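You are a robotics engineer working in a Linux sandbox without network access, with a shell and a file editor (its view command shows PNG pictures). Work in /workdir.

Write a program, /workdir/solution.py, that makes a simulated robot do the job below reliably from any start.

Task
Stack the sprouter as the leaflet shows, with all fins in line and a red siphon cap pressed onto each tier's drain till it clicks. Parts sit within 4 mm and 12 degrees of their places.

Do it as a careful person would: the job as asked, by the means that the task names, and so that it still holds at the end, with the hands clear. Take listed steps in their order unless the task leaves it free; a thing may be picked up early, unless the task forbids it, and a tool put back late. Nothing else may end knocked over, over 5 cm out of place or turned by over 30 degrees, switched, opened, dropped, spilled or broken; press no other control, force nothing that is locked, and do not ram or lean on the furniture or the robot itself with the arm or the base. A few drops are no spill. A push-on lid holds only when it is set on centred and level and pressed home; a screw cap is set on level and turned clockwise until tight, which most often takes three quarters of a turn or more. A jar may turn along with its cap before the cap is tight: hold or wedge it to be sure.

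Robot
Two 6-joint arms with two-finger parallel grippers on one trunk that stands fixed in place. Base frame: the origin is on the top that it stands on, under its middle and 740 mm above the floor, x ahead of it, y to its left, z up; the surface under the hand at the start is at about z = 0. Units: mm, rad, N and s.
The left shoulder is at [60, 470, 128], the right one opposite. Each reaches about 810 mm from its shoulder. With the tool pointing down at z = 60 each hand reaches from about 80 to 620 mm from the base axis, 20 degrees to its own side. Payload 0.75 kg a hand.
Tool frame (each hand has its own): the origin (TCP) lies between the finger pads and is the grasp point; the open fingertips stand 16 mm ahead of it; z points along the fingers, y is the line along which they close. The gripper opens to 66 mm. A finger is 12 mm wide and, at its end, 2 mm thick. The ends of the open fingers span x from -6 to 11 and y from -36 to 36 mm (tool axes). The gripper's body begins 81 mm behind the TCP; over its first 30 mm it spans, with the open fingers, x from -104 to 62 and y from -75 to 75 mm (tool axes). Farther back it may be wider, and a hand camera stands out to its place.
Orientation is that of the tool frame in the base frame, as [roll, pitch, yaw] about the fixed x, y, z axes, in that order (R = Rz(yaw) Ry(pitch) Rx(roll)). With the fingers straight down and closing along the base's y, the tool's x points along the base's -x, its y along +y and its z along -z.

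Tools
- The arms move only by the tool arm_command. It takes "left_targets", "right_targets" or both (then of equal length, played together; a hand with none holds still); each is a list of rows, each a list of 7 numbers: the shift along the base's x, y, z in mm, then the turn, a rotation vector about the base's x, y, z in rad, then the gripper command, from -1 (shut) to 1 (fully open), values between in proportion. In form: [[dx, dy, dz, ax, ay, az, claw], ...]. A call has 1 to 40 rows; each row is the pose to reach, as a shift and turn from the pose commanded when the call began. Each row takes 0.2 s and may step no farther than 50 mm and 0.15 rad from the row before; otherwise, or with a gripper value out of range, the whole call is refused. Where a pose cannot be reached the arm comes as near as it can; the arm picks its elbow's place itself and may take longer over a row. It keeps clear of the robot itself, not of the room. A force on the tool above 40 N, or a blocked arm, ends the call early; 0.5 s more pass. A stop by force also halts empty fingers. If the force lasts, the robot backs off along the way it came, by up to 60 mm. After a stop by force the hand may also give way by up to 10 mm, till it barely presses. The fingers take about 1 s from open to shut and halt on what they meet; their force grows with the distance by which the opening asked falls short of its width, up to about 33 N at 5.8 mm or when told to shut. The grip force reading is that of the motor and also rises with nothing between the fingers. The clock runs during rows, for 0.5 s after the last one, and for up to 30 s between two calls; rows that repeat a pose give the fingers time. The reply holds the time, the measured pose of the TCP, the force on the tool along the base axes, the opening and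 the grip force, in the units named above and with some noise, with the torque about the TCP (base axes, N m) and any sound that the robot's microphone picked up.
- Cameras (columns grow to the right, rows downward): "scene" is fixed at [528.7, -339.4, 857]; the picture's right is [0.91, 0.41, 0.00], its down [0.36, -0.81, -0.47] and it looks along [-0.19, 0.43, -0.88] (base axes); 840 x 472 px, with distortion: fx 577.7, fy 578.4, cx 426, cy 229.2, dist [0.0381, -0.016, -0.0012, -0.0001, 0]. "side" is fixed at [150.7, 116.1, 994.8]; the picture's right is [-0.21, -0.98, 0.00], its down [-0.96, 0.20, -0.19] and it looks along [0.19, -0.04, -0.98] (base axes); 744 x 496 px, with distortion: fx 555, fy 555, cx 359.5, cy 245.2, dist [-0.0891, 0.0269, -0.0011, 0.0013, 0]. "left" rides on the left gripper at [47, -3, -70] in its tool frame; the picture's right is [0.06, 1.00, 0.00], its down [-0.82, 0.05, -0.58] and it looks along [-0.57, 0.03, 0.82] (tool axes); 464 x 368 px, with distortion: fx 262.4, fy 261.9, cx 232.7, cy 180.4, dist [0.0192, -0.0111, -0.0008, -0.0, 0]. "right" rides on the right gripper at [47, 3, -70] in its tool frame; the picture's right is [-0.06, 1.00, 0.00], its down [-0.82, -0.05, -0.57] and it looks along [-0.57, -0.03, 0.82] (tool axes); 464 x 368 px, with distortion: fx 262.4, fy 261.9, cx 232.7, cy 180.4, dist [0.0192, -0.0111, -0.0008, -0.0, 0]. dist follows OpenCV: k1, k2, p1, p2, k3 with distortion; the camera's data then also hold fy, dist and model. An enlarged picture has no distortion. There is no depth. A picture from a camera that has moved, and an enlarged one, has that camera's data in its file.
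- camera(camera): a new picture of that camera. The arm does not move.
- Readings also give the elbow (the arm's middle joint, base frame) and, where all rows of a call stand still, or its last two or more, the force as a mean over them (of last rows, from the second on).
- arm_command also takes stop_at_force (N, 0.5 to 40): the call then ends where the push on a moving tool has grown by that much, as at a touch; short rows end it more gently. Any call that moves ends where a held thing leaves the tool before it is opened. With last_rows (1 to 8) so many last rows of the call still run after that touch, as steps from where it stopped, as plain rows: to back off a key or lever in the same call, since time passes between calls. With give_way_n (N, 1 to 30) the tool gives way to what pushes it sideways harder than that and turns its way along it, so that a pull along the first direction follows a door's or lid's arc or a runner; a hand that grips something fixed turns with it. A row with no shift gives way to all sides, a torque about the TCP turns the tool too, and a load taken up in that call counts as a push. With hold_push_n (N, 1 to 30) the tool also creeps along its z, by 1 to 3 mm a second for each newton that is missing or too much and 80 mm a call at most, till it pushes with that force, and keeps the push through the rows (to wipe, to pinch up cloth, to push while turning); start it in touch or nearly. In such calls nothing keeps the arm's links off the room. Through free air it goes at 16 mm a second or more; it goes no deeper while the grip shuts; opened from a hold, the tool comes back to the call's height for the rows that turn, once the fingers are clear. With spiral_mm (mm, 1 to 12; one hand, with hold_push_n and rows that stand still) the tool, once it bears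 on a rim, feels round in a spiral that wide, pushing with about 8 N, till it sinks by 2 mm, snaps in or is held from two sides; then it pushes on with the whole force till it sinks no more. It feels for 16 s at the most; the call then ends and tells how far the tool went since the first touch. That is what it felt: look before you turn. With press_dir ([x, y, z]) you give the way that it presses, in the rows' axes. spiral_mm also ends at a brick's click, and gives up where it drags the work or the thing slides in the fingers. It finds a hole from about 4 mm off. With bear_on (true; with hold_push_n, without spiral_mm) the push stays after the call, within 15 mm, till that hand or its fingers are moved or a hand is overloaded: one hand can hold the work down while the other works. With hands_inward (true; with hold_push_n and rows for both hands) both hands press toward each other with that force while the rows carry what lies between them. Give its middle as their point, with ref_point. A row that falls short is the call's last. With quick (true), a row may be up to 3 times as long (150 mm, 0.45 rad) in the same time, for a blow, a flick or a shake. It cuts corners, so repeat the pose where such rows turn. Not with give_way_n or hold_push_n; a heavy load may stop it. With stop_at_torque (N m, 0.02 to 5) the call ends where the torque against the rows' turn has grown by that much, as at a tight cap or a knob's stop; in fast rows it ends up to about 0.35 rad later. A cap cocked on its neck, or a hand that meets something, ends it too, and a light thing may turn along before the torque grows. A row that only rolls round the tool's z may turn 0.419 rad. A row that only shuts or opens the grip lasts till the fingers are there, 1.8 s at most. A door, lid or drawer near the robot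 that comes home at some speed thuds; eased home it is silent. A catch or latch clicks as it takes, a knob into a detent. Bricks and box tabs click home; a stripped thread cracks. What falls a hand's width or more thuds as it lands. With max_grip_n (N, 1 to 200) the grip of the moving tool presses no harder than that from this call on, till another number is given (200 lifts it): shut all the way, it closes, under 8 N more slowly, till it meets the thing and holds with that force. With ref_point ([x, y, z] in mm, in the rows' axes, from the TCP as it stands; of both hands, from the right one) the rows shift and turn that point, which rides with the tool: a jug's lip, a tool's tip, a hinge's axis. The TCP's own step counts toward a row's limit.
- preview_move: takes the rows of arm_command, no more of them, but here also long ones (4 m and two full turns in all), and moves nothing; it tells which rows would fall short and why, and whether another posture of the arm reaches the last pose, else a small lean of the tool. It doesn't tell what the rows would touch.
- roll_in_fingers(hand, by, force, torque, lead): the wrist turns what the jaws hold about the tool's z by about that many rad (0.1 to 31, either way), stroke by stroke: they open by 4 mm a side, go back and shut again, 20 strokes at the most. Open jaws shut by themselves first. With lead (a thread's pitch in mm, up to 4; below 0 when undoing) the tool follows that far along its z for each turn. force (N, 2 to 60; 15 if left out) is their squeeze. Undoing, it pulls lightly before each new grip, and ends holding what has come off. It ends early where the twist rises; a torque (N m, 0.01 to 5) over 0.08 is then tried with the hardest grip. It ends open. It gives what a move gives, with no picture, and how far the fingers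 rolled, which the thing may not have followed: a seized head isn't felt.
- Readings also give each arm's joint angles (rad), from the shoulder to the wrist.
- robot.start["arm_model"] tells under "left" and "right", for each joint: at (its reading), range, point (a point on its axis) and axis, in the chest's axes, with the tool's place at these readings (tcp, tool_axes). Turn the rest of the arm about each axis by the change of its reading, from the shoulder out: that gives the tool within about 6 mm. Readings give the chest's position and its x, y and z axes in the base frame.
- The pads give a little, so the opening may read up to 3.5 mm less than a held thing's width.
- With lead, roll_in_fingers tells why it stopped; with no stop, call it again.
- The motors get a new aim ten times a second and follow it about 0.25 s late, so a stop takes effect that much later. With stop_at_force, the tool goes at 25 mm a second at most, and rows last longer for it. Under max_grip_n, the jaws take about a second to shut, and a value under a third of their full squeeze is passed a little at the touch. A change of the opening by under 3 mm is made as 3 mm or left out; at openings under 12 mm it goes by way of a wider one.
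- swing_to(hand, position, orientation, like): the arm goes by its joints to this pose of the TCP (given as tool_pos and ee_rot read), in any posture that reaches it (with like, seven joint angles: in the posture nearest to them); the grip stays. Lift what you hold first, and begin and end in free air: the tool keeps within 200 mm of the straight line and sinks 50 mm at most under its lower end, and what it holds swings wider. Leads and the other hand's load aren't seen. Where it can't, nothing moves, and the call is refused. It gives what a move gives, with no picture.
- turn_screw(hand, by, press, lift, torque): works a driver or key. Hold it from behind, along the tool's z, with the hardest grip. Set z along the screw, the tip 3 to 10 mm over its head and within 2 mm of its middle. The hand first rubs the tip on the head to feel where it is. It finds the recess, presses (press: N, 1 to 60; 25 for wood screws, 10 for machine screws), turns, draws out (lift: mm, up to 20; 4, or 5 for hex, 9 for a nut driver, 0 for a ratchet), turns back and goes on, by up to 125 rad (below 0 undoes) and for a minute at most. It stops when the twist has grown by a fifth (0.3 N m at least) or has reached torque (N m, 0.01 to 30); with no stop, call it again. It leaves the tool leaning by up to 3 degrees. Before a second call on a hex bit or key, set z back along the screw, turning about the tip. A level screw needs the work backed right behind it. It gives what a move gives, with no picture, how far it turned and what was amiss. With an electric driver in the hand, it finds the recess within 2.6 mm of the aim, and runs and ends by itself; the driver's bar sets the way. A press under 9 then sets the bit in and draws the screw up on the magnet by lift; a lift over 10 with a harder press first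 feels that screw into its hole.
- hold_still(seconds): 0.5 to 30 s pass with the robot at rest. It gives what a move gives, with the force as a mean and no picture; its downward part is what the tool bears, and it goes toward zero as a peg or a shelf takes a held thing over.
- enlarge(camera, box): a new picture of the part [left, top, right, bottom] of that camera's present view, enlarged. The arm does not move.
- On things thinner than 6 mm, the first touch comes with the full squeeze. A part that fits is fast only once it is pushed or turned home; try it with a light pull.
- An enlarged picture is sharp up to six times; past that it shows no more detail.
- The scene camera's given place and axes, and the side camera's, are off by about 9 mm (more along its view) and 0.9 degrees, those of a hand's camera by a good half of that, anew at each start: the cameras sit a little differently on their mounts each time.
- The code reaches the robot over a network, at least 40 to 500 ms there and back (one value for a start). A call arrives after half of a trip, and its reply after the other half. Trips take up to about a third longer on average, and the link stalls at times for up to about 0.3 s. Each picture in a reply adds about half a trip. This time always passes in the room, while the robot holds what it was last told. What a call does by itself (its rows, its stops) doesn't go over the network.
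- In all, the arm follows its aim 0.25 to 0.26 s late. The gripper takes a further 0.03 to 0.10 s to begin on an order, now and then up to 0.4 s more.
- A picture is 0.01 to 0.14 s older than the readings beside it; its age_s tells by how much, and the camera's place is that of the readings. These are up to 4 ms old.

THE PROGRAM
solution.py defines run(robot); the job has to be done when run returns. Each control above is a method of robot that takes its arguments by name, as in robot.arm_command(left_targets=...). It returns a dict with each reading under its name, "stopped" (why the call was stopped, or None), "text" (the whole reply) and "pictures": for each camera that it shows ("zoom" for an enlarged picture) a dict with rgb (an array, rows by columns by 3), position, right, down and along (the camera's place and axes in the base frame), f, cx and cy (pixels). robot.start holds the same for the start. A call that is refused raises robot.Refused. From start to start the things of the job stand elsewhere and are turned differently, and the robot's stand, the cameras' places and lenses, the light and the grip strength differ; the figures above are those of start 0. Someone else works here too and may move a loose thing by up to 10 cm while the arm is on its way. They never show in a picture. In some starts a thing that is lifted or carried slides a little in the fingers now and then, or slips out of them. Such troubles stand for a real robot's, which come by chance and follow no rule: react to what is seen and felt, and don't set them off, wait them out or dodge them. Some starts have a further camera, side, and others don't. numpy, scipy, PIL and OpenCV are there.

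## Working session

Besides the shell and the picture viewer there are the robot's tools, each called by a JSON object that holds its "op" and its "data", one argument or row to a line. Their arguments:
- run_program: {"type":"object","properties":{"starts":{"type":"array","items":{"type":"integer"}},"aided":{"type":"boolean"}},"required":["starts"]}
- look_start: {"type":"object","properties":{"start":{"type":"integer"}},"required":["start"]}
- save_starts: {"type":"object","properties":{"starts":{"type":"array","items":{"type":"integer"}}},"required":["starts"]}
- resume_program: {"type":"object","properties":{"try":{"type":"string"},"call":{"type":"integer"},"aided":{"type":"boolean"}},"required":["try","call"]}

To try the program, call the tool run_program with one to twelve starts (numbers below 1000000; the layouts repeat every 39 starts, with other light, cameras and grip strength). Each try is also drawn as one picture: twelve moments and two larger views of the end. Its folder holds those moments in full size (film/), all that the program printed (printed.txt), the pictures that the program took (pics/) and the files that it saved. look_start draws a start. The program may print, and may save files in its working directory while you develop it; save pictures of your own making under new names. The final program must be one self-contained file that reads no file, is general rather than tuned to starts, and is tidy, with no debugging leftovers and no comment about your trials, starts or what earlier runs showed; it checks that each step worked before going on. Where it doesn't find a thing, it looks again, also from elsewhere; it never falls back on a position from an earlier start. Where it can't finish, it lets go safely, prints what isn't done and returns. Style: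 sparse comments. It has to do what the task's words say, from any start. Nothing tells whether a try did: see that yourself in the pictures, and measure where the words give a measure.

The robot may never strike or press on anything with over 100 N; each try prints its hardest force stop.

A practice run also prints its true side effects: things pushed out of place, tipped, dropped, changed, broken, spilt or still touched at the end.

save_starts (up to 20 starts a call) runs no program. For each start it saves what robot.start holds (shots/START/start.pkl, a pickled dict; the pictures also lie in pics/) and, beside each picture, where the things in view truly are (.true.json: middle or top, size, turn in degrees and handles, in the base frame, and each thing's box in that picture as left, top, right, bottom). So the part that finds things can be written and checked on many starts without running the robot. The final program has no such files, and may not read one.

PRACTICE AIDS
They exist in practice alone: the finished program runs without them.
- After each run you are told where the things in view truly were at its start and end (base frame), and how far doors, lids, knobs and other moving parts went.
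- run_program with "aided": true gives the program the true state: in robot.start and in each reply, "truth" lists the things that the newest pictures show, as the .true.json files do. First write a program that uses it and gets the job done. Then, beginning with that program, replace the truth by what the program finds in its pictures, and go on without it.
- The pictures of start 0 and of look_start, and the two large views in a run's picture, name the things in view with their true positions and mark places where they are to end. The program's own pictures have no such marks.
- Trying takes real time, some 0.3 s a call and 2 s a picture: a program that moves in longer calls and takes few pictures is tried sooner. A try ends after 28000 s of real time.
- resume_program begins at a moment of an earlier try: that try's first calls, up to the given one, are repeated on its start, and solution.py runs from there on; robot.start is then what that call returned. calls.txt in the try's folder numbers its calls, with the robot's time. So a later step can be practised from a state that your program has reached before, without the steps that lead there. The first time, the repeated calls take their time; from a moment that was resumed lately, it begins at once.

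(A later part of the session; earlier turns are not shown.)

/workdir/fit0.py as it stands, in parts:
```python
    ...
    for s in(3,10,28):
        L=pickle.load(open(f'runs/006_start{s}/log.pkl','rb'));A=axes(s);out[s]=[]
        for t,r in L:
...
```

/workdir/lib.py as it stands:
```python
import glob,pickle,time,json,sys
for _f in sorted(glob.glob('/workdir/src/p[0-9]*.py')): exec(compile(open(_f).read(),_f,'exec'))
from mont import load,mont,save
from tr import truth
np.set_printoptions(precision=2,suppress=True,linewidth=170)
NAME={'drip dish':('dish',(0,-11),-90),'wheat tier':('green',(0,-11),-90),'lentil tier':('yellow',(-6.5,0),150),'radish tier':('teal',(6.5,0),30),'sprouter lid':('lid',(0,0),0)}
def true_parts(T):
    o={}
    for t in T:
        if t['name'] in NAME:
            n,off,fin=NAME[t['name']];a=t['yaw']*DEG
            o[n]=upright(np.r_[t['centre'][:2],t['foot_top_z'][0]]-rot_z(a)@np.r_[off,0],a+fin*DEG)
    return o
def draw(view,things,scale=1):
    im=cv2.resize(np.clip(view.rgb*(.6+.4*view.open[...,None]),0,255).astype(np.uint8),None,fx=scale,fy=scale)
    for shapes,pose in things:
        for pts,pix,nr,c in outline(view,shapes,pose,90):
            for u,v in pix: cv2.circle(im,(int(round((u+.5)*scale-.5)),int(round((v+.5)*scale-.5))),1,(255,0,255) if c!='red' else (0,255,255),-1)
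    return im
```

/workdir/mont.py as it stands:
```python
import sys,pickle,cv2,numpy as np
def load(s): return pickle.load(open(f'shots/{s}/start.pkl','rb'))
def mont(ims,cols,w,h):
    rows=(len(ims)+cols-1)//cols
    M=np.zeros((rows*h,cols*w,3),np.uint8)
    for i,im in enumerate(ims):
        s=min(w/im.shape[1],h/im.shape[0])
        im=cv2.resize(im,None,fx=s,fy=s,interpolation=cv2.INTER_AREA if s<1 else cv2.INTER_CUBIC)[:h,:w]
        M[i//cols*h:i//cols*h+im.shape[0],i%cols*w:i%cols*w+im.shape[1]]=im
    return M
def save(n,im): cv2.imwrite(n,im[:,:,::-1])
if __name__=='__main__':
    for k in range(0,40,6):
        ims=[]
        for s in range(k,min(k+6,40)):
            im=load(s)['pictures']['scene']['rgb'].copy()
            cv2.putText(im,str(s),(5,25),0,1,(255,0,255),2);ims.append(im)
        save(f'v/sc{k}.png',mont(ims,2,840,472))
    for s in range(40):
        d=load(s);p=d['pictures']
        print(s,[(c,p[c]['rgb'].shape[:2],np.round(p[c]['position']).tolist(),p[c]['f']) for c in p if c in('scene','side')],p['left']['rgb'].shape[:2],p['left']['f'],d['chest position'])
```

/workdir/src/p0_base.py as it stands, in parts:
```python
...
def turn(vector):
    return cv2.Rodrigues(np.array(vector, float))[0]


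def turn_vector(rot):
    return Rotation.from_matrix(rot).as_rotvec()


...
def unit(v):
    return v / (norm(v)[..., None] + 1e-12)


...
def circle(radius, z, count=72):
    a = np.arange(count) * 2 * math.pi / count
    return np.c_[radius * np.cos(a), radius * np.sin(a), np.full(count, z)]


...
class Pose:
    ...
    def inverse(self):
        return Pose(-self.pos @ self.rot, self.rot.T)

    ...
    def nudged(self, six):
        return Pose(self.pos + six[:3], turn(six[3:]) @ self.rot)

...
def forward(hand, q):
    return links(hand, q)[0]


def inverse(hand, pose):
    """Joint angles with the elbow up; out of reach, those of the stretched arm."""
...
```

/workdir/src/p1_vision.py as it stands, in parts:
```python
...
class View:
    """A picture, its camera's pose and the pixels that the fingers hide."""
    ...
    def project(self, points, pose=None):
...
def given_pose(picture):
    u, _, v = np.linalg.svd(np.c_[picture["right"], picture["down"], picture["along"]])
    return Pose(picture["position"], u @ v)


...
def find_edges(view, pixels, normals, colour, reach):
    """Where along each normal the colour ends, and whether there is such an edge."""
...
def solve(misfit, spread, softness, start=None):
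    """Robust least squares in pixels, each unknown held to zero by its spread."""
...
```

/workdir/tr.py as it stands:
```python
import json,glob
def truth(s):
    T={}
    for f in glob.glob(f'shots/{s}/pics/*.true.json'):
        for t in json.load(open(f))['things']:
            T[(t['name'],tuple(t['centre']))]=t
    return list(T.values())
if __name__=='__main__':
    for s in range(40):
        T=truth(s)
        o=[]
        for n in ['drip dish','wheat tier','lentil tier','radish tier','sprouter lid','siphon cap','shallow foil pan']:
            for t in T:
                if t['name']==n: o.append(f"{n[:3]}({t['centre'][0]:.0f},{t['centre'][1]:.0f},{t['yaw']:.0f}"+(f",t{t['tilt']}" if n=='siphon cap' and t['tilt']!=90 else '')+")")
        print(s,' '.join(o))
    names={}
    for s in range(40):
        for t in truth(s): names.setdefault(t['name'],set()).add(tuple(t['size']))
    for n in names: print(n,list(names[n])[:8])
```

View /workdir/start0/pics/000_scene.png

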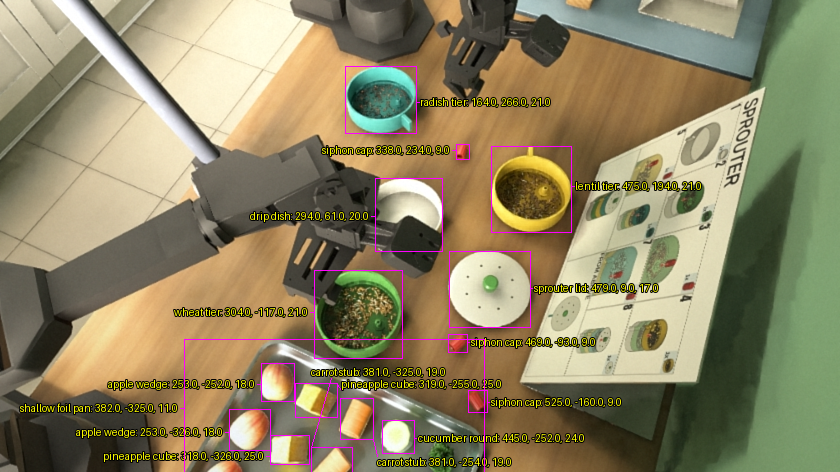

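```bash
cd /workdir; python3 - <<'E'
from lib import *
L=pickle.load(open('runs/007_start3/log.pkl','rb'))
n=0
for t,r in L:
    if 'pictures' in r and t!='start':
        for k,p in r['pictures'].items(): print(t,k,{a:(np.array(b).tolist() if a!='rgb' else b.shape) for a,b in p.items()})
        n+=1
        if n>2:break
for t,r in L[1:3]: print(t,{k:v for k,v in r.items() if k not in('pictures','truth')})
print(open('runs/007_start3/calls.txt').read()[:1500])
S=[load(s) for s in range(40)]
print(np.ptp([[d['arm_model'][h]['joints'][1]['point'] if 'joints' in d['arm_model'][h] else 0 for h in('left','right')] for d in S],axis=0), np.ptp([d['chest position'] for d in S],axis=0))
print(np.array([d['pictures']['scene']['position'] for d in S]).round().astype(int).tolist())
for h in('left','right'):
    P=np.array([d[h+'_tool_pos'] for d in S]);print(h,P.min(0),P.max(0))
    E=[];M=[]
    for d in S:
        T=Pose(d[h+'_tool_pos'],Rotation.from_euler('xyz',d[h+'_ee_rot']).as_matrix());q=inverse(h,T)
        j=np.delete(d[h+'_joint angles'],2);E.append(np.abs(q)-np.abs(j));m=T.inverse()@given_pose(d['pictures'][h]);M.append(np.r_[m.pos,turn_vector(m.rot)/DEG])
    print(np.abs(E).max(0)/DEG,np.mean(M,0),np.std(M,0),set(d['pictures'][h]['rgb'].shape for d in S),np.ptp([d['pictures'][h]['f'] for d in S]))
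E
```

```text
move {'stopped': None, 'text': "t: 2.6\nleft_tool_pos: [292.8, 200.0, 295.4]\nleft_ee_rot: [3.127, -0.01, 3.14]\nleft_force: [0.3, -0.6, 0.7]\nleft_torque: [0.05, 0.04, -0.01]\nleft_finger_gap: 66.0\nleft_grip_force: 0.1\nleft_joint angles: [0.86, 0.028, 0.0, 1.311, 0.0, 1.822, 0.857]\nleft_elbow: [104.1, 417.9, 425.9]\nright_tool_pos: [299.5, -197.7, 262.0]\nright_ee_rot: [3.114, 0.515, -2.1]\nright_force: [4.6, 6.4, 4.5]\nright_torque: [-0.1, 0.12, -0.07]\nright_finger_gap: 66.0\nright_grip_force: 0.1\nright_joint angles: [0.759, -0.298, 0.0, 1.859, 0.185, 1.1, -0.333]\nright_elbow: [37.0, -492.0, 432.0]\nright joints allow a turn about the tool's z of: [3.316, -2.618]\nchest position: [0.1, 0.3, 128.0]\nchest axes: [[1.0, 0.0, 0.0], [0.0, 1.0, 0.0], [0.0, 0.0, 1.0]]", 't': 2.6, 'left_tool_pos': [292.8, 200.0, 295.4], 'left_ee_rot': [3.127, -0.01, 3.14], 'left_force': [0.3, -0.6, 0.7], 'left_torque': [0.05, 0.04, -0.01], 'left_finger_gap': 66.0, 'left_grip_force': 0.1, 'left_joint angles': [0.86, 0.028, 0.0, 1.311, 0.0, 1.822, 0.857], 'left_elbow': [104.1, 417.9, 425.9], 'right_tool_pos': [299.5, -197.7, 262.0], 'right_ee_rot': [3.114, 0.515, -2.1], 'right_force': [4.6, 6.4, 4.5], 'right_torque': [-0.1, 0.12, -0.07], 'right_finger_gap': 66.0, 'right_grip_force': 0.1, 'right_joint angles': [0.759, -0.298, 0.0, 1.859, 0.185, 1.1, -0.333], 'right_elbow': [37.0, -492.0, 432.0], "right joints allow a turn about the tool's z of": [3.316, -2.618], 'chest position': [0.1, 0.3, 128.0], 'chest axes': [[1.0, 0.0, 0.0], [0.0, 1.0, 0.0], [0.0, 0.0, 1.0]], 'cmd': (array([ 300., -200.,  260.]), array([[-0.43, -0.87,  0.25],
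       [-0.75,  0.5 ,  0.43],
       [-0.5 , -0.  , -0.87]])), 'hand': 'right'}
move {'stopped': None, 'text': "t: 4.6\nleft_tool_pos: [292.8, 200.1, 295.4]\nleft_ee_rot: [3.127, -0.01, 3.14]\nleft_force: [-0.5, -0.4, 1.6]\nleft_torque: [0.01, 0.05, 0.04]\nleft_finger_gap: 66.0\nleft_grip_force: 0.1\nleft_joint angles: [0.86, 0.028, 0.0, 1.311, 0.0, 1.822, 0.857]\nleft_elbow: [104.1, 417.9, 425.9]\nright_tool_pos: [325.7, -61.6, 248.2]\nright_ee_rot: [3.089, 0.951, -1.599]\nright_force: [-6.9, -5.6, -2.4]\nright_torque: [-0.16, 0.08, 0.1]\nright_finger_gap: 66.0\nright_grip_force: 0.1\nright_joint angles: [0.735, 0.044, 0.0, 1.731, 0.934, 0.888, -1.274]\nright_elbow: [114.0, -421.0, 425.1]\nright joints allow a turn about the tool's z of: [4.363, -1.745]\nchest position: [0.1, 0.3, 128.0]\nchest axes: [[1.0, 0.0, 0.0], [0.0, 1.0, 0.0], [0.0, 0.0, 1.0]]", 't': 4.6, 'left_tool_pos': [292.8, 200.1, 295.4], 'left_ee_rot': [3.127, -0.01, 3.14], 'left_force': [-0.5, -0.4, 1.6], 'left_torque': [0.01, 0.05, 0.04], 'left_finger_gap': 66.0, 'left_grip_force': 0.1, 'left_joint angles': [0.86, 0.028, 0.0, 1.311, 0.0, 1.822, 0.857], 'left_elbow': [104.1, 417.9, 425.9], 'right_tool_pos': [325.7, -61.6, 248.2], 'right_ee_rot': [3.089, 0.951, -1.599], 'right_force': [-6.9, -5.6, -2.4], 'right_torque': [-0.16, 0.08, 0.1], 'right_finger_gap': 66.0, 'right_grip_force': 0.1, 'right_joint angles': [0.735, 0.044, 0.0, 1.731, 0.934, 0.888, -1.274], 'right_elbow': [114.0, -421.0, 425.1], "right joints allow a turn about the tool's z of": [4.363, -1.745], 'chest position': [0.1, 0.3, 128.0], 'chest axes': [[1.0, 0.0, 0.0], [0.0, 1.0, 0.0], [0.0, 0.0, 1.0]], 'cmd': (array([330., -60., 250.]), array([[ 0.  , -1.  ,  0.  ],
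       [-0.57, -0.  ,  0.82],
       [-0.82, -0.  , -0.57]])), 'hand': 'right'}
1 2.6 s arm_command
2 4.6 s arm_command
3 6.0 s arm_command
4 7.8 s arm_command
5 7.9 s camera
6 8.0 s enlarge
7 8.1 s camera
8 8.2 s enlarge
9 10.7 s arm_command
10 10.8 s camera
11 10.9 s enlarge
12 11.0 s camera
13 11.1 s enlarge
14 14.4 s arm_command
15 16.8 s arm_command
16 16.8 s camera
17 17.0 s enlarge
18 17.1 s camera
19 17.2 s enlarge
20 19.7 s arm_command
21 19.7 s camera
22 19.9 s enlarge
23 20.0 s camera
24 20.1 s enlarge
25 23.4 s arm_command
26 25.7 s arm_command
27 25.8 s camera
28 25.9 s enlarge
29 28.0 s arm_command
30 28.1 s camera
31 28.2 s enlarge
32 30.2 s arm_command
33 30.3 s camera
34 30.4 s enlarge
35 32.5 s arm_command
36 32.5 s camera
37 32.7 s enlarge
38 34.7 s arm_command
39 34.8 s camera
40 34.9 s enlarge

[0 0] [0.3 0.5 0.3]
[[529, -339, 857], [33, -274, 856], [626, -382, 669], [87, -400, 838], [-86, -875, 1075], [-107, -266, 774], [140, -325, 874], [87, 811, 618], [296, 860, 717], [-70, 791, 575], [61, 816, 586], [167, 858, 627], [-83, -520, 1147], [-269, -675, 1411], [9, -614, 1124], [662, 505, 769], [-26, -511, 1162], [74, -482, 822], [-128, -875, 1043], [653, 558, 829], [675, 548, 872], [55, 575, 771], [438, 1126, 845], [-42, 510, 814], [-173, -413, 578], [509, 1130, 828], [660, 573, 746], [-94, -569, 839], [44, -374, 852], [-53, -473, 962], [-189, -416, 1100], [623, -446, 744], [-161, 873, 1014], [-42, -656, 1007], [-104, 1107, 815], [417, 862, 589], [157, -374, 792], [-158, -446, 1120], [-193, -405, 575], [243, 637, 798]]
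left [279.3 147.2 213. ] [411.5 311.3 310.8]
[0.11 0.2  0.29 0.12 0.14 0.18] [ 47.4   -2.77 -69.22 -28.07 -26.45  83.62] [0.61 0.23 0.51 0.07 0.06 0.05] {(368, 464, 3)} 0.0
right [ 273.7 -661.5  201.6] [396.4   0.6 285.4]
[0.11 0.28 0.37 0.11 0.19 0.16] [ 47.13   2.92 -69.54 -26.86 -28.51  90.19] [0.47 0.45 0.44 0.05 0.08 0.05] {(368, 464, 3)} 0.0
```

```bash
cd /workdir; python3 - <<'E'
from lib import *
for s in (3,10,28):
  L=pickle.load(open(f'runs/006_start{s}/log.pkl','rb'))
  M=[];E=[];B=[]
  for t,r in L:
    if t in('move','start'):m=r
    if t in('picleft','start'):
        p=r['pictures']['left'];h='left'
        T=Pose(m[h+'_tool_pos'],Rotation.from_euler('xyz',m[h+'_ee_rot']).as_matrix());q=inverse(h,T)
        j=np.delete(m[h+'_joint angles'],2)*[-1,1,1,-1,1,-1];E.append(q-j);mm=T.inverse()@given_pose(p);M.append(np.r_[mm.pos,turn_vector(mm.rot)/DEG]);B.append(forward(h,j).pos-T.pos)
  M=np.array(M);print(s,M[0],M[1:].mean(0),M[1:].std(0),np.mean(E,0)/DEG,np.std(E,0)/DEG,np.mean(B,0),np.std(B,0))
print({a:(np.array(b).tolist() if a!='rgb' else b.shape) for a,b in p.items()})
for f in('006_right','007_zoom'):print(open(f'runs/007_start3/pics/{f}.json').read().replace('\n','').replace(' ',''))
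print(load(3)['arm_model']['left'])
E
```

```text
3 [ 47.69  -2.96 -69.78 -27.98 -26.51  83.61] [ 47.32  -2.92 -69.49 -28.12 -26.49  83.59] [0.21 0.18 0.16 0.09 0.07 0.05] [-0.   -0.1   0.09  0.01 -0.04 -0.04] [0.04 0.05 0.07 0.06 0.06 0.06] [ 0.21 -0.2  -0.18] [0.29 0.22 0.32]
10 [ 47.46  -3.04 -69.4  -28.15 -26.5   83.59] [ 47.4   -2.95 -69.38 -28.09 -26.45  83.7 ] [0.23 0.27 0.19 0.06 0.06 0.06] [ 0.   -0.08  0.08  0.   -0.02 -0.05] [0.04 0.04 0.05 0.06 0.06 0.06] [ 0.23 -0.22 -0.12] [0.24 0.21 0.28]
28 [ 47.3   -2.5  -68.89 -28.08 -26.56  83.59] [ 47.43  -2.81 -69.22 -28.12 -26.49  83.57] [0.38 0.27 0.17 0.09 0.08 0.06] [-0.   -0.1   0.11 -0.01 -0.02 -0.04] [0.04 0.03 0.06 0.08 0.07 0.06] [ 0.32 -0.27 -0.09] [0.23 0.33 0.29]
{'position': [237.2, 128.0, 365.5], 'right': [-0.2905, 0.9489, 0.123], 'down': [0.8863, 0.2185, 0.4082], 'along': [0.3605, 0.2276, -0.9046], 'f': 262.4, 'cx': 232.7, 'cy': 180.4, 'fy': 261.9, 'dist': [0.0192, -0.0111, -0.0008, -0.0, 0.0], 'model': 'radial', 'age_s': 0.031, 'rgb': (368, 464, 3)}
{"position":[324.9,-145.2,250.8],"right":[-0.9968,0.0156,0.0792],"down":[0.0793,0.007,0.9969],"along":[0.0149,0.9999,-0.0082],"f":262.4,"cx":232.7,"cy":180.4,"fy":261.9,"dist":[0.0192,-0.0111,-0.0008,-0.0,0],"model":"radial","age_s":0.047}
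{"position":[324.9,-145.2,250.8],"right":[-0.9968,0.0156,0.0791],"down":[0.0792,0.0069,0.9969],"along":[0.015,0.9999,-0.0082],"f":533.4,"cx":216.3,"cy":170.3,"age_s":0.044}
{'at': [0.8601, 0.0281, 0.0, 1.31039, -0.00035, 1.8216, 0.85661], 'range': [[-3.05433, 3.05433], [-1.81514, 1.22173], [0.0, 0.0], [0.03491, 3.10669], [-3.05433, 3.05433], [-1.8326, 2.19911], [-3.05433, 3.05433]], 'point': [[60.0, 470.0, -48.0], [60.0, 470.0, 0.0], [60.0, 470.0, 0.0], [104.3, 418.5, 298.2], [231.3, 271.0, 344.3], [294.8, 197.2, 367.3], [293.6, 198.7, 262.6]], 'axis': [[0.0, 0.0, -1.0], [0.7579, 0.6524, 0.0], [0.0, 0.0, 0.0], [0.7579, 0.6524, 0.0], [-0.6349, 0.7375, -0.2302], [0.7578, 0.6524, 0.0004], [0.0118, -0.0143, 0.9998]], 'slides': [False, False, False, False, False, False, False], 'tcp': [292.5, 200.1, 167.6], 'tool_axes': [[-0.9999, 0.0025, 0.011], [0.0027, 0.9999, 0.0142], [-0.011, 0.0143, -0.9998]]}
```

```bash
cd /workdir; python3 - <<'E'
from lib import *
ims=[]
for s,h in ((3,'left'),(10,'right')):
  L=pickle.load(open(f'runs/006_start{s}/log.pkl','rb'))
  P=[r['pictures'][h] for t,r in L if t=='pic'+h][:8]
  m=np.percentile([p['rgb'] for p in P],75,axis=0)
  im=(255*(m/255)**.6).astype(np.uint8)
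  ims.append(cv2.resize(im[90:260,40:430],None,fx=3,fy=3,interpolation=cv2.INTER_CUBIC))
save('v/a.png',np.vstack(ims))
E
```

```text
(no output)
```

View /workdir/v/a.png

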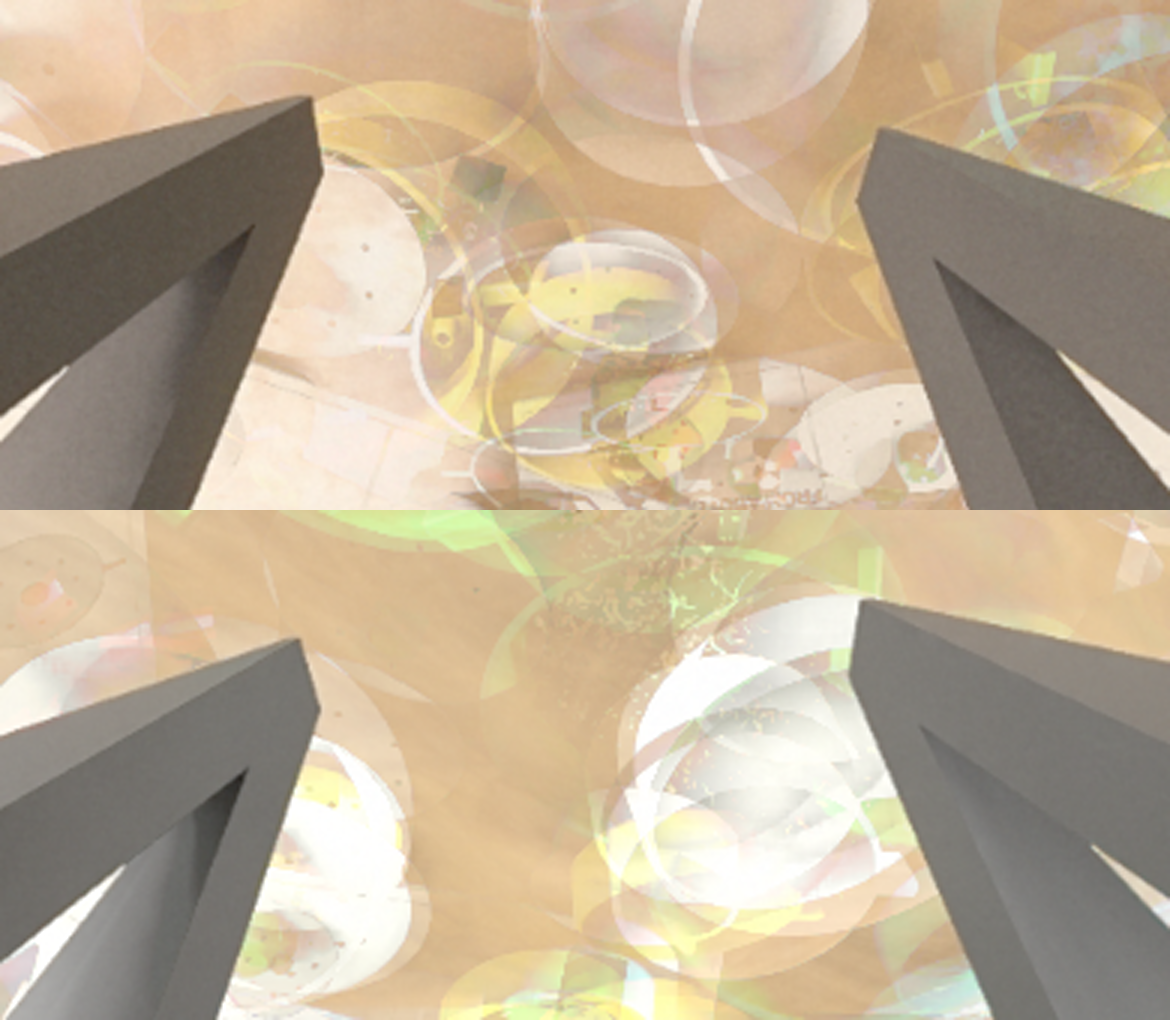

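```bash
cd /workdir; cat > fing.py <<'E'
from lib import *
sets=[]
for s in (3,10,28):
  L=pickle.load(open(f'runs/006_start{s}/log.pkl','rb'))
  for h in('left','right'):
    P=[r['pictures'][h] for t,r in L if t=='pic'+h]
    sets.append((h,dict(P[0],rgb=np.percentile([p['rgb'] for p in P],75,axis=0))))
NOM={'left':Pose([47.4,-2.85,-69.35],turn(np.array([-28.09,-26.47,83.62])*DEG)),'right':Pose([47.13,2.92,-69.54],turn(np.array([-26.86,-28.51,90.19])*DEG))}
for s in range(40):
    d=load(s)
    for h in('left','right'): sets.append((h,d['pictures'][h]))
def lines(p,n=14):
    # returns points and tangents for 3 lines per finger
    w,th,a,b,c,d,tip=p
    o=[];t=np.linspace(2,26,n)
    for s in(1,-1):
        o+=[(np.array([w+a*k,s*(33+th+d*k),tip-k]),np.array([a,s*d,-1])*-s) for k in t]
        o+=[(np.array([-w-b*k,s*(33+c*k),tip-k]),np.array([-b,s*c,-1])*s) for k in t]
        o+=[(np.array([x,s*33,tip]),np.array([-1.,0,0])*s) for x in np.linspace(-4.5,4.5,10)]
    return map(np.array,zip(*o))
p0=np.array([6,2,.27,.27,.07,.33,16.])
def edges(view,cam,p,reach):
    X,T=lines(p);u=view.project(X,cam);t=unit(view.project(X+.1*T,cam)-u);n=t[:,::-1]*[1,-1]
    n*=np.sign(((u-view.project(np.c_[0*X[:,0],np.sign(X[:,1])*39,X[:,2]-9],cam))*n).sum(1))[:,None]
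    e,f=find_edges(view,u,n,'dark',reach);return e,n,f
def fit(view,h,p):
    x=np.zeros(6)
    for reach in(20,14,7,3,2):
        e,n,f=edges(view,NOM[h].nudged(x),p,reach);X,_=lines(p)
        m=lambda y:((view.project(X,NOM[h].nudged(y))-e)*n).sum(1)[f]
        x=solve(m,[3,3,3,.006,.006,.006],.15*reach,x)
    return x,m(x),(e,n,f)
views=[(h,View(p,NOM[h])) for h,p in sets]
p=p0.copy()
for it in range(3):
    R=[fit(v,h,p) for h,v in views]
    good=[i for i,r in enumerate(R) if (np.abs(r[1])<1).sum()>60]
    print(len(good),np.mean([R[i][0] for i in good],0)*[1,1,1,57,57,57],np.std([R[i][0] for i in good],0)*[1,1,1,57,57,57],np.median([np.median(np.abs(R[i][1])) for i in good]))
    sd=np.array([.05,.5,.05,.05,.02,.05,.05])
    def res(y):
        q=p0+y*sd;X,_=lines(q);o=[y]
        for i in good:
            h,v=views[i];e,n,f=R[i][2]
            m=lambda z:((v.project(X,NOM[h].nudged(z))-e)*n).sum(1)[f]
            x=solve(m,[3,3,3,.006,.006,.006],.3,R[i][0]);o+=[m(x)/.6,x/[3,3,3,.006,.006,.006]]
        return np.concatenate(o)
    p=p0+least_squares(res,(p-p0)/sd,loss='soft_l1',diff_step=1e-2,max_nfev=6,x_scale=1).x*sd;print(p.round(3).tolist())
for i in range(6):print(R[i][0]*[1,1,1,57,57,57],np.median(np.abs(R[i][1])))
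E
time python3 fing.py
```

```text
numpy/_core/fromnumeric.py:3860: RuntimeWarning: Mean of empty slice.
  return _methods._mean(a, axis=axis, dtype=dtype,
numpy/_core/_methods.py:144: RuntimeWarning: invalid value encountered in scalar divide
  ret = ret.dtype.type(ret / rcount)
Traceback (most recent call last):
  File "/workdir/fing.py", line 38, in <module>
    print(len(good),np.mean([R[i][0] for i in good],0)*[1,1,1,57,57,57],np.std([R[i][0] for i in good],0)*[1,1,1,57,57,57],np.median([np.median(np.abs(R[i][1])) for i in good]))
                    ~~~~~~~~~~~~~~~~~~~~~~~~~~~~~~~~~~^~~~~~~~~~~~~~~~~
TypeError: can't multiply sequence by non-int of type 'numpy.float64'

real	0m4.129s
user	0m3.785s
sys	0m0.536s
```

```bash
cd /workdir; sed '/^for it in range(3)/,$d' fing.py > f2.py; cat >> f2.py <<'E'
ims=[]
for i in (0,3):
    h,v=views[i];x,m,(e,n,f)=fit(v,h,p);print(x,f.sum(),np.abs(m).round(1))
    im=cv2.resize(v.rgb.astype(np.uint8),None,fx=3,fy=3);X,_=lines(p)
    for u in v.project(X):cv2.circle(im,tuple(((u+.5)*3).astype(int)),2,(255,0,0),-1)
    for u in v.project(X,NOM[h].nudged(x)):cv2.circle(im,tuple(((u+.5)*3).astype(int)),2,(0,0,255),-1)
    for u in e[f]:cv2.circle(im,tuple(((u+.5)*3).astype(int)),2,(0,255,0),-1)
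    ims.append(im[270:780,120:1290])
save('v/a.png',np.vstack(ims))
E
python3 f2.py
```

```text
[-4.12 -1.7   3.95  0.   -0.01 -0.  ] 54 [1.1 0.8 0.7 0.5 0.3 0.2 0.  0.4 0.2 0.6 0.7 1.1 1.2 1.5 0.3 0.3 0.2 0.1 0.1 0.  0.2 0.1 0.1 0.1 0.1 0.2 0.2 0.4 1.  0.7 0.6 0.5 0.2 0.  0.2 0.3 0.8 1.  1.2 0.8 0.9 0.6
 0.5 0.5 0.4 0.3 0.1 0.  0.1 0.3 0.4 0.6 0.6 1.5]
[-3.85 -0.25  2.82 -0.   -0.01  0.01] 53 [1.5 1.5 1.4 1.2 0.9 0.8 0.6 0.2 0.1 0.1 0.6 0.8 0.9 1.2 0.8 0.6 0.6 0.3 0.4 0.3 0.2 0.  0.1 0.2 0.3 0.3 0.5 0.5 1.7 0.3 0.  0.  0.  0.3 0.6 0.7 1.1 1.2 0.7 0.6 0.4 0.5
 0.4 0.3 0.1 0.2 0.  0.1 0.  0.4 0.4 0.5 1.8]
```

View /workdir/v/a.png

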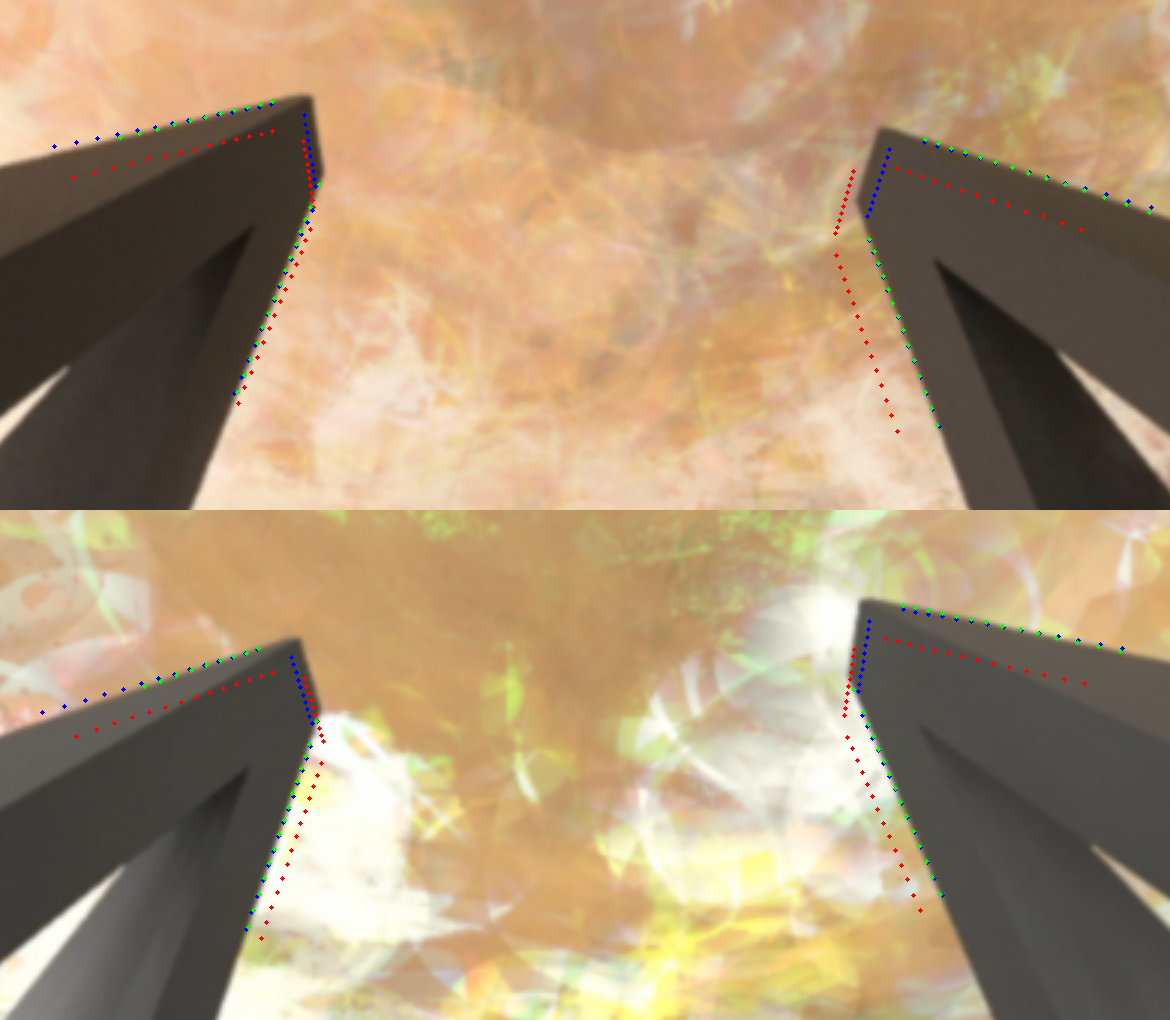

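```bash
cd /workdir; python3 - <<'E'
s=open('fing.py').read()
s=s.replace("w,th,a,b,c,d,tip=p","w,th,a,b,c,d,tip,w2=p").replace("-w-b*k","-w2-b*k").replace("np.linspace(-4.5,4.5,10)","np.linspace(-3.5,3.5,10)").replace("[6,2,.27,.27,.07,.33,16.]","[6,1.5,.22,.27,.1,.33,16.,4.5]").replace("[.05,.5,.05,.05,.02,.05,.05]","[1,1,.1,.1,.05,.05,1,1]")
s=s.replace("for reach in(20,14,7,3,2)","for reach in(20,14,7,5,4)").replace("(np.abs(r[1])<1).sum()>60","(np.abs(r[1])<(3 if it==0 else 1)).sum()>66").replace("diff_step=1e-2,","")
s=s.replace("p=p0+least_squares(res,(p-p0)/sd,loss='soft_l1',max_nfev=6,x_scale=1).x*sd","p=p0+gn(res,(p-p0)/sd)*sd")
s=s.replace("views=[","""def gn(f,y):
    for _ in range(2):
        r=f(y);J=np.array([(f(y+.02*e)-r)/.02 for e in np.eye(len(y))]).T;y=y-np.linalg.lstsq(J,r,rcond=None)[0]
    return y
views=[""")
open('fing.py','w').write(s)
E
time python3 fing.py
```

```text
66 [-2.26  0.36 -2.09 -0.01  0.33  0.04] [3.63 2.56 5.61 0.17 0.2  0.3 ] 0.2288100285014542
[7.033, 1.354, 0.222, 0.314, 0.079, 0.369, 18.013, 3.038]
67 [-1.17 -0.    0.44 -0.08 -0.05  0.01] [3.76 2.35 5.52 0.21 0.21 0.34] 0.10479336730434638
[6.973, 1.97, 0.221, 0.324, 0.081, 0.368, 18.268, 2.907]
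66 [-1.03  0.02  0.65 -0.11 -0.    0.02] [3.72 2.34 5.54 0.19 0.21 0.33] 0.0985794638732438
[6.937, 1.77, 0.22, 0.323, 0.081, 0.373, 18.072, 3.02]
[-2.68 -2.23  1.88 -0.3  -0.17 -0.11] 0.07526395113759626
[-6.62  2.41 -2.07  0.18 -0.1  -0.22] 0.12705342273412293
[-4.61  1.65  0.75 -0.16 -0.23  0.06] 0.07670777103485044
[-2.33  0.36  0.85  0.01 -0.14  0.71] 0.08317150327613798
[ 3.08  2.26 -3.97 -0.06  0.1  -0.26] 0.06268373664613329
[-2.04  2.1   4.34 -0.07 -0.2   0.18] 0.05867662007024686
real	0m19.509s
user	0m19.867s
sys	0m0.428s
```

```bash
cd /workdir
python3 - <<'E'
from lib import *
o={}
for s in range(39):
    for t in truth(s):
        o.setdefault(t['name'],[]).append([*t['centre'][:2],*t.get('foot_top_z',[0,0]),*t.get('size',[0,0,0])[:2],t.get('yaw',0)])
for n,v in o.items():
    v=np.array(v,float);print(n,len(v),v.min(0).round().astype(int),v.max(0).round().astype(int))
print([t for t in truth(3) if t['name'] in('siphon cap','wheat tier')][:3])
E
```

```text
drip dish 39 [ 234   48    0   40  128  150 -128] [304 179   0  40 128 150 131]
wheat tier 39 [ 145 -148    0   42  127  149 -177] [308 -13   0  42 127 149 172]
lentil tier 39 [443 144   0  42 140 127 -57] [475 370   0  42 140 127 117]
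radish tier 39 [ 141  232    0   42  140  127 -179] [308 427   0  42 140 127 165]
sprouter lid 39 [ 397  -89    0   34  128  128 -119] [491  49   0  34 128 128 -78]
siphon cap 117 [ 154 -212    0   18   18   18 -179] [597 473   0  25  18  18 179]
pineapple cube 75 [ 316 -395    4   45   37   43 -105] [ 319 -205    4   45   37   43  -66]
carrot stub 77 [ 381 -395    4   34   46   33 -111] [ 382 -204    4   34   46   33  -70]
apple wedge 52 [ 253 -397    4   32   53   41 -109] [ 256 -202    4   32   53   41  -68]
cucumber round 44 [ 445 -397    4   43   44   43 -103] [ 446 -202    4   43   44   43  -69]
shallow foil pan 27 [ 382 -375    0   22  245  345  -90] [ 382 -275    0   22  245  345  -90]
kale floret 30 [ 510 -398    4   42   48   37 -108] [ 510 -202    4   42   48   37  -85]
sprouter leaflet 3 [669 100   0 265 420 193 -90] [669 100   0 265 420 193 -90]
week box 3 [ 324 -650    0   60  332  212  -90] [ 324 -600    0   60  332  212  -90]
juice mix chart 1 [ 669 -620    0  265  420  193  -90] [ 669 -620    0  265  420  193  -90]
[{'name': 'wheat tier', 'centre': [306.0, -78.0, 21.0], 'size': [127.0, 149.0, 42.0], 'yaw': -69.0, 'tilt': 0, 'foot_top_z': [0.0, 42.0], 'box': [-4, -10, 64, 111]}, {'name': 'siphon cap', 'centre': [578.0, -151.0, 9.0], 'size': [18.0, 18.0, 25.0], 'yaw': 20.0, 'tilt': 90, 'foot_top_z': [0.0, 18.0]}, {'name': 'siphon cap', 'centre': [484.0, -135.0, 9.0], 'size': [18.0, 18.0, 25.0], 'yaw': 169.0, 'tilt': 90, 'foot_top_z': [0.0, 18.0]}]
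```

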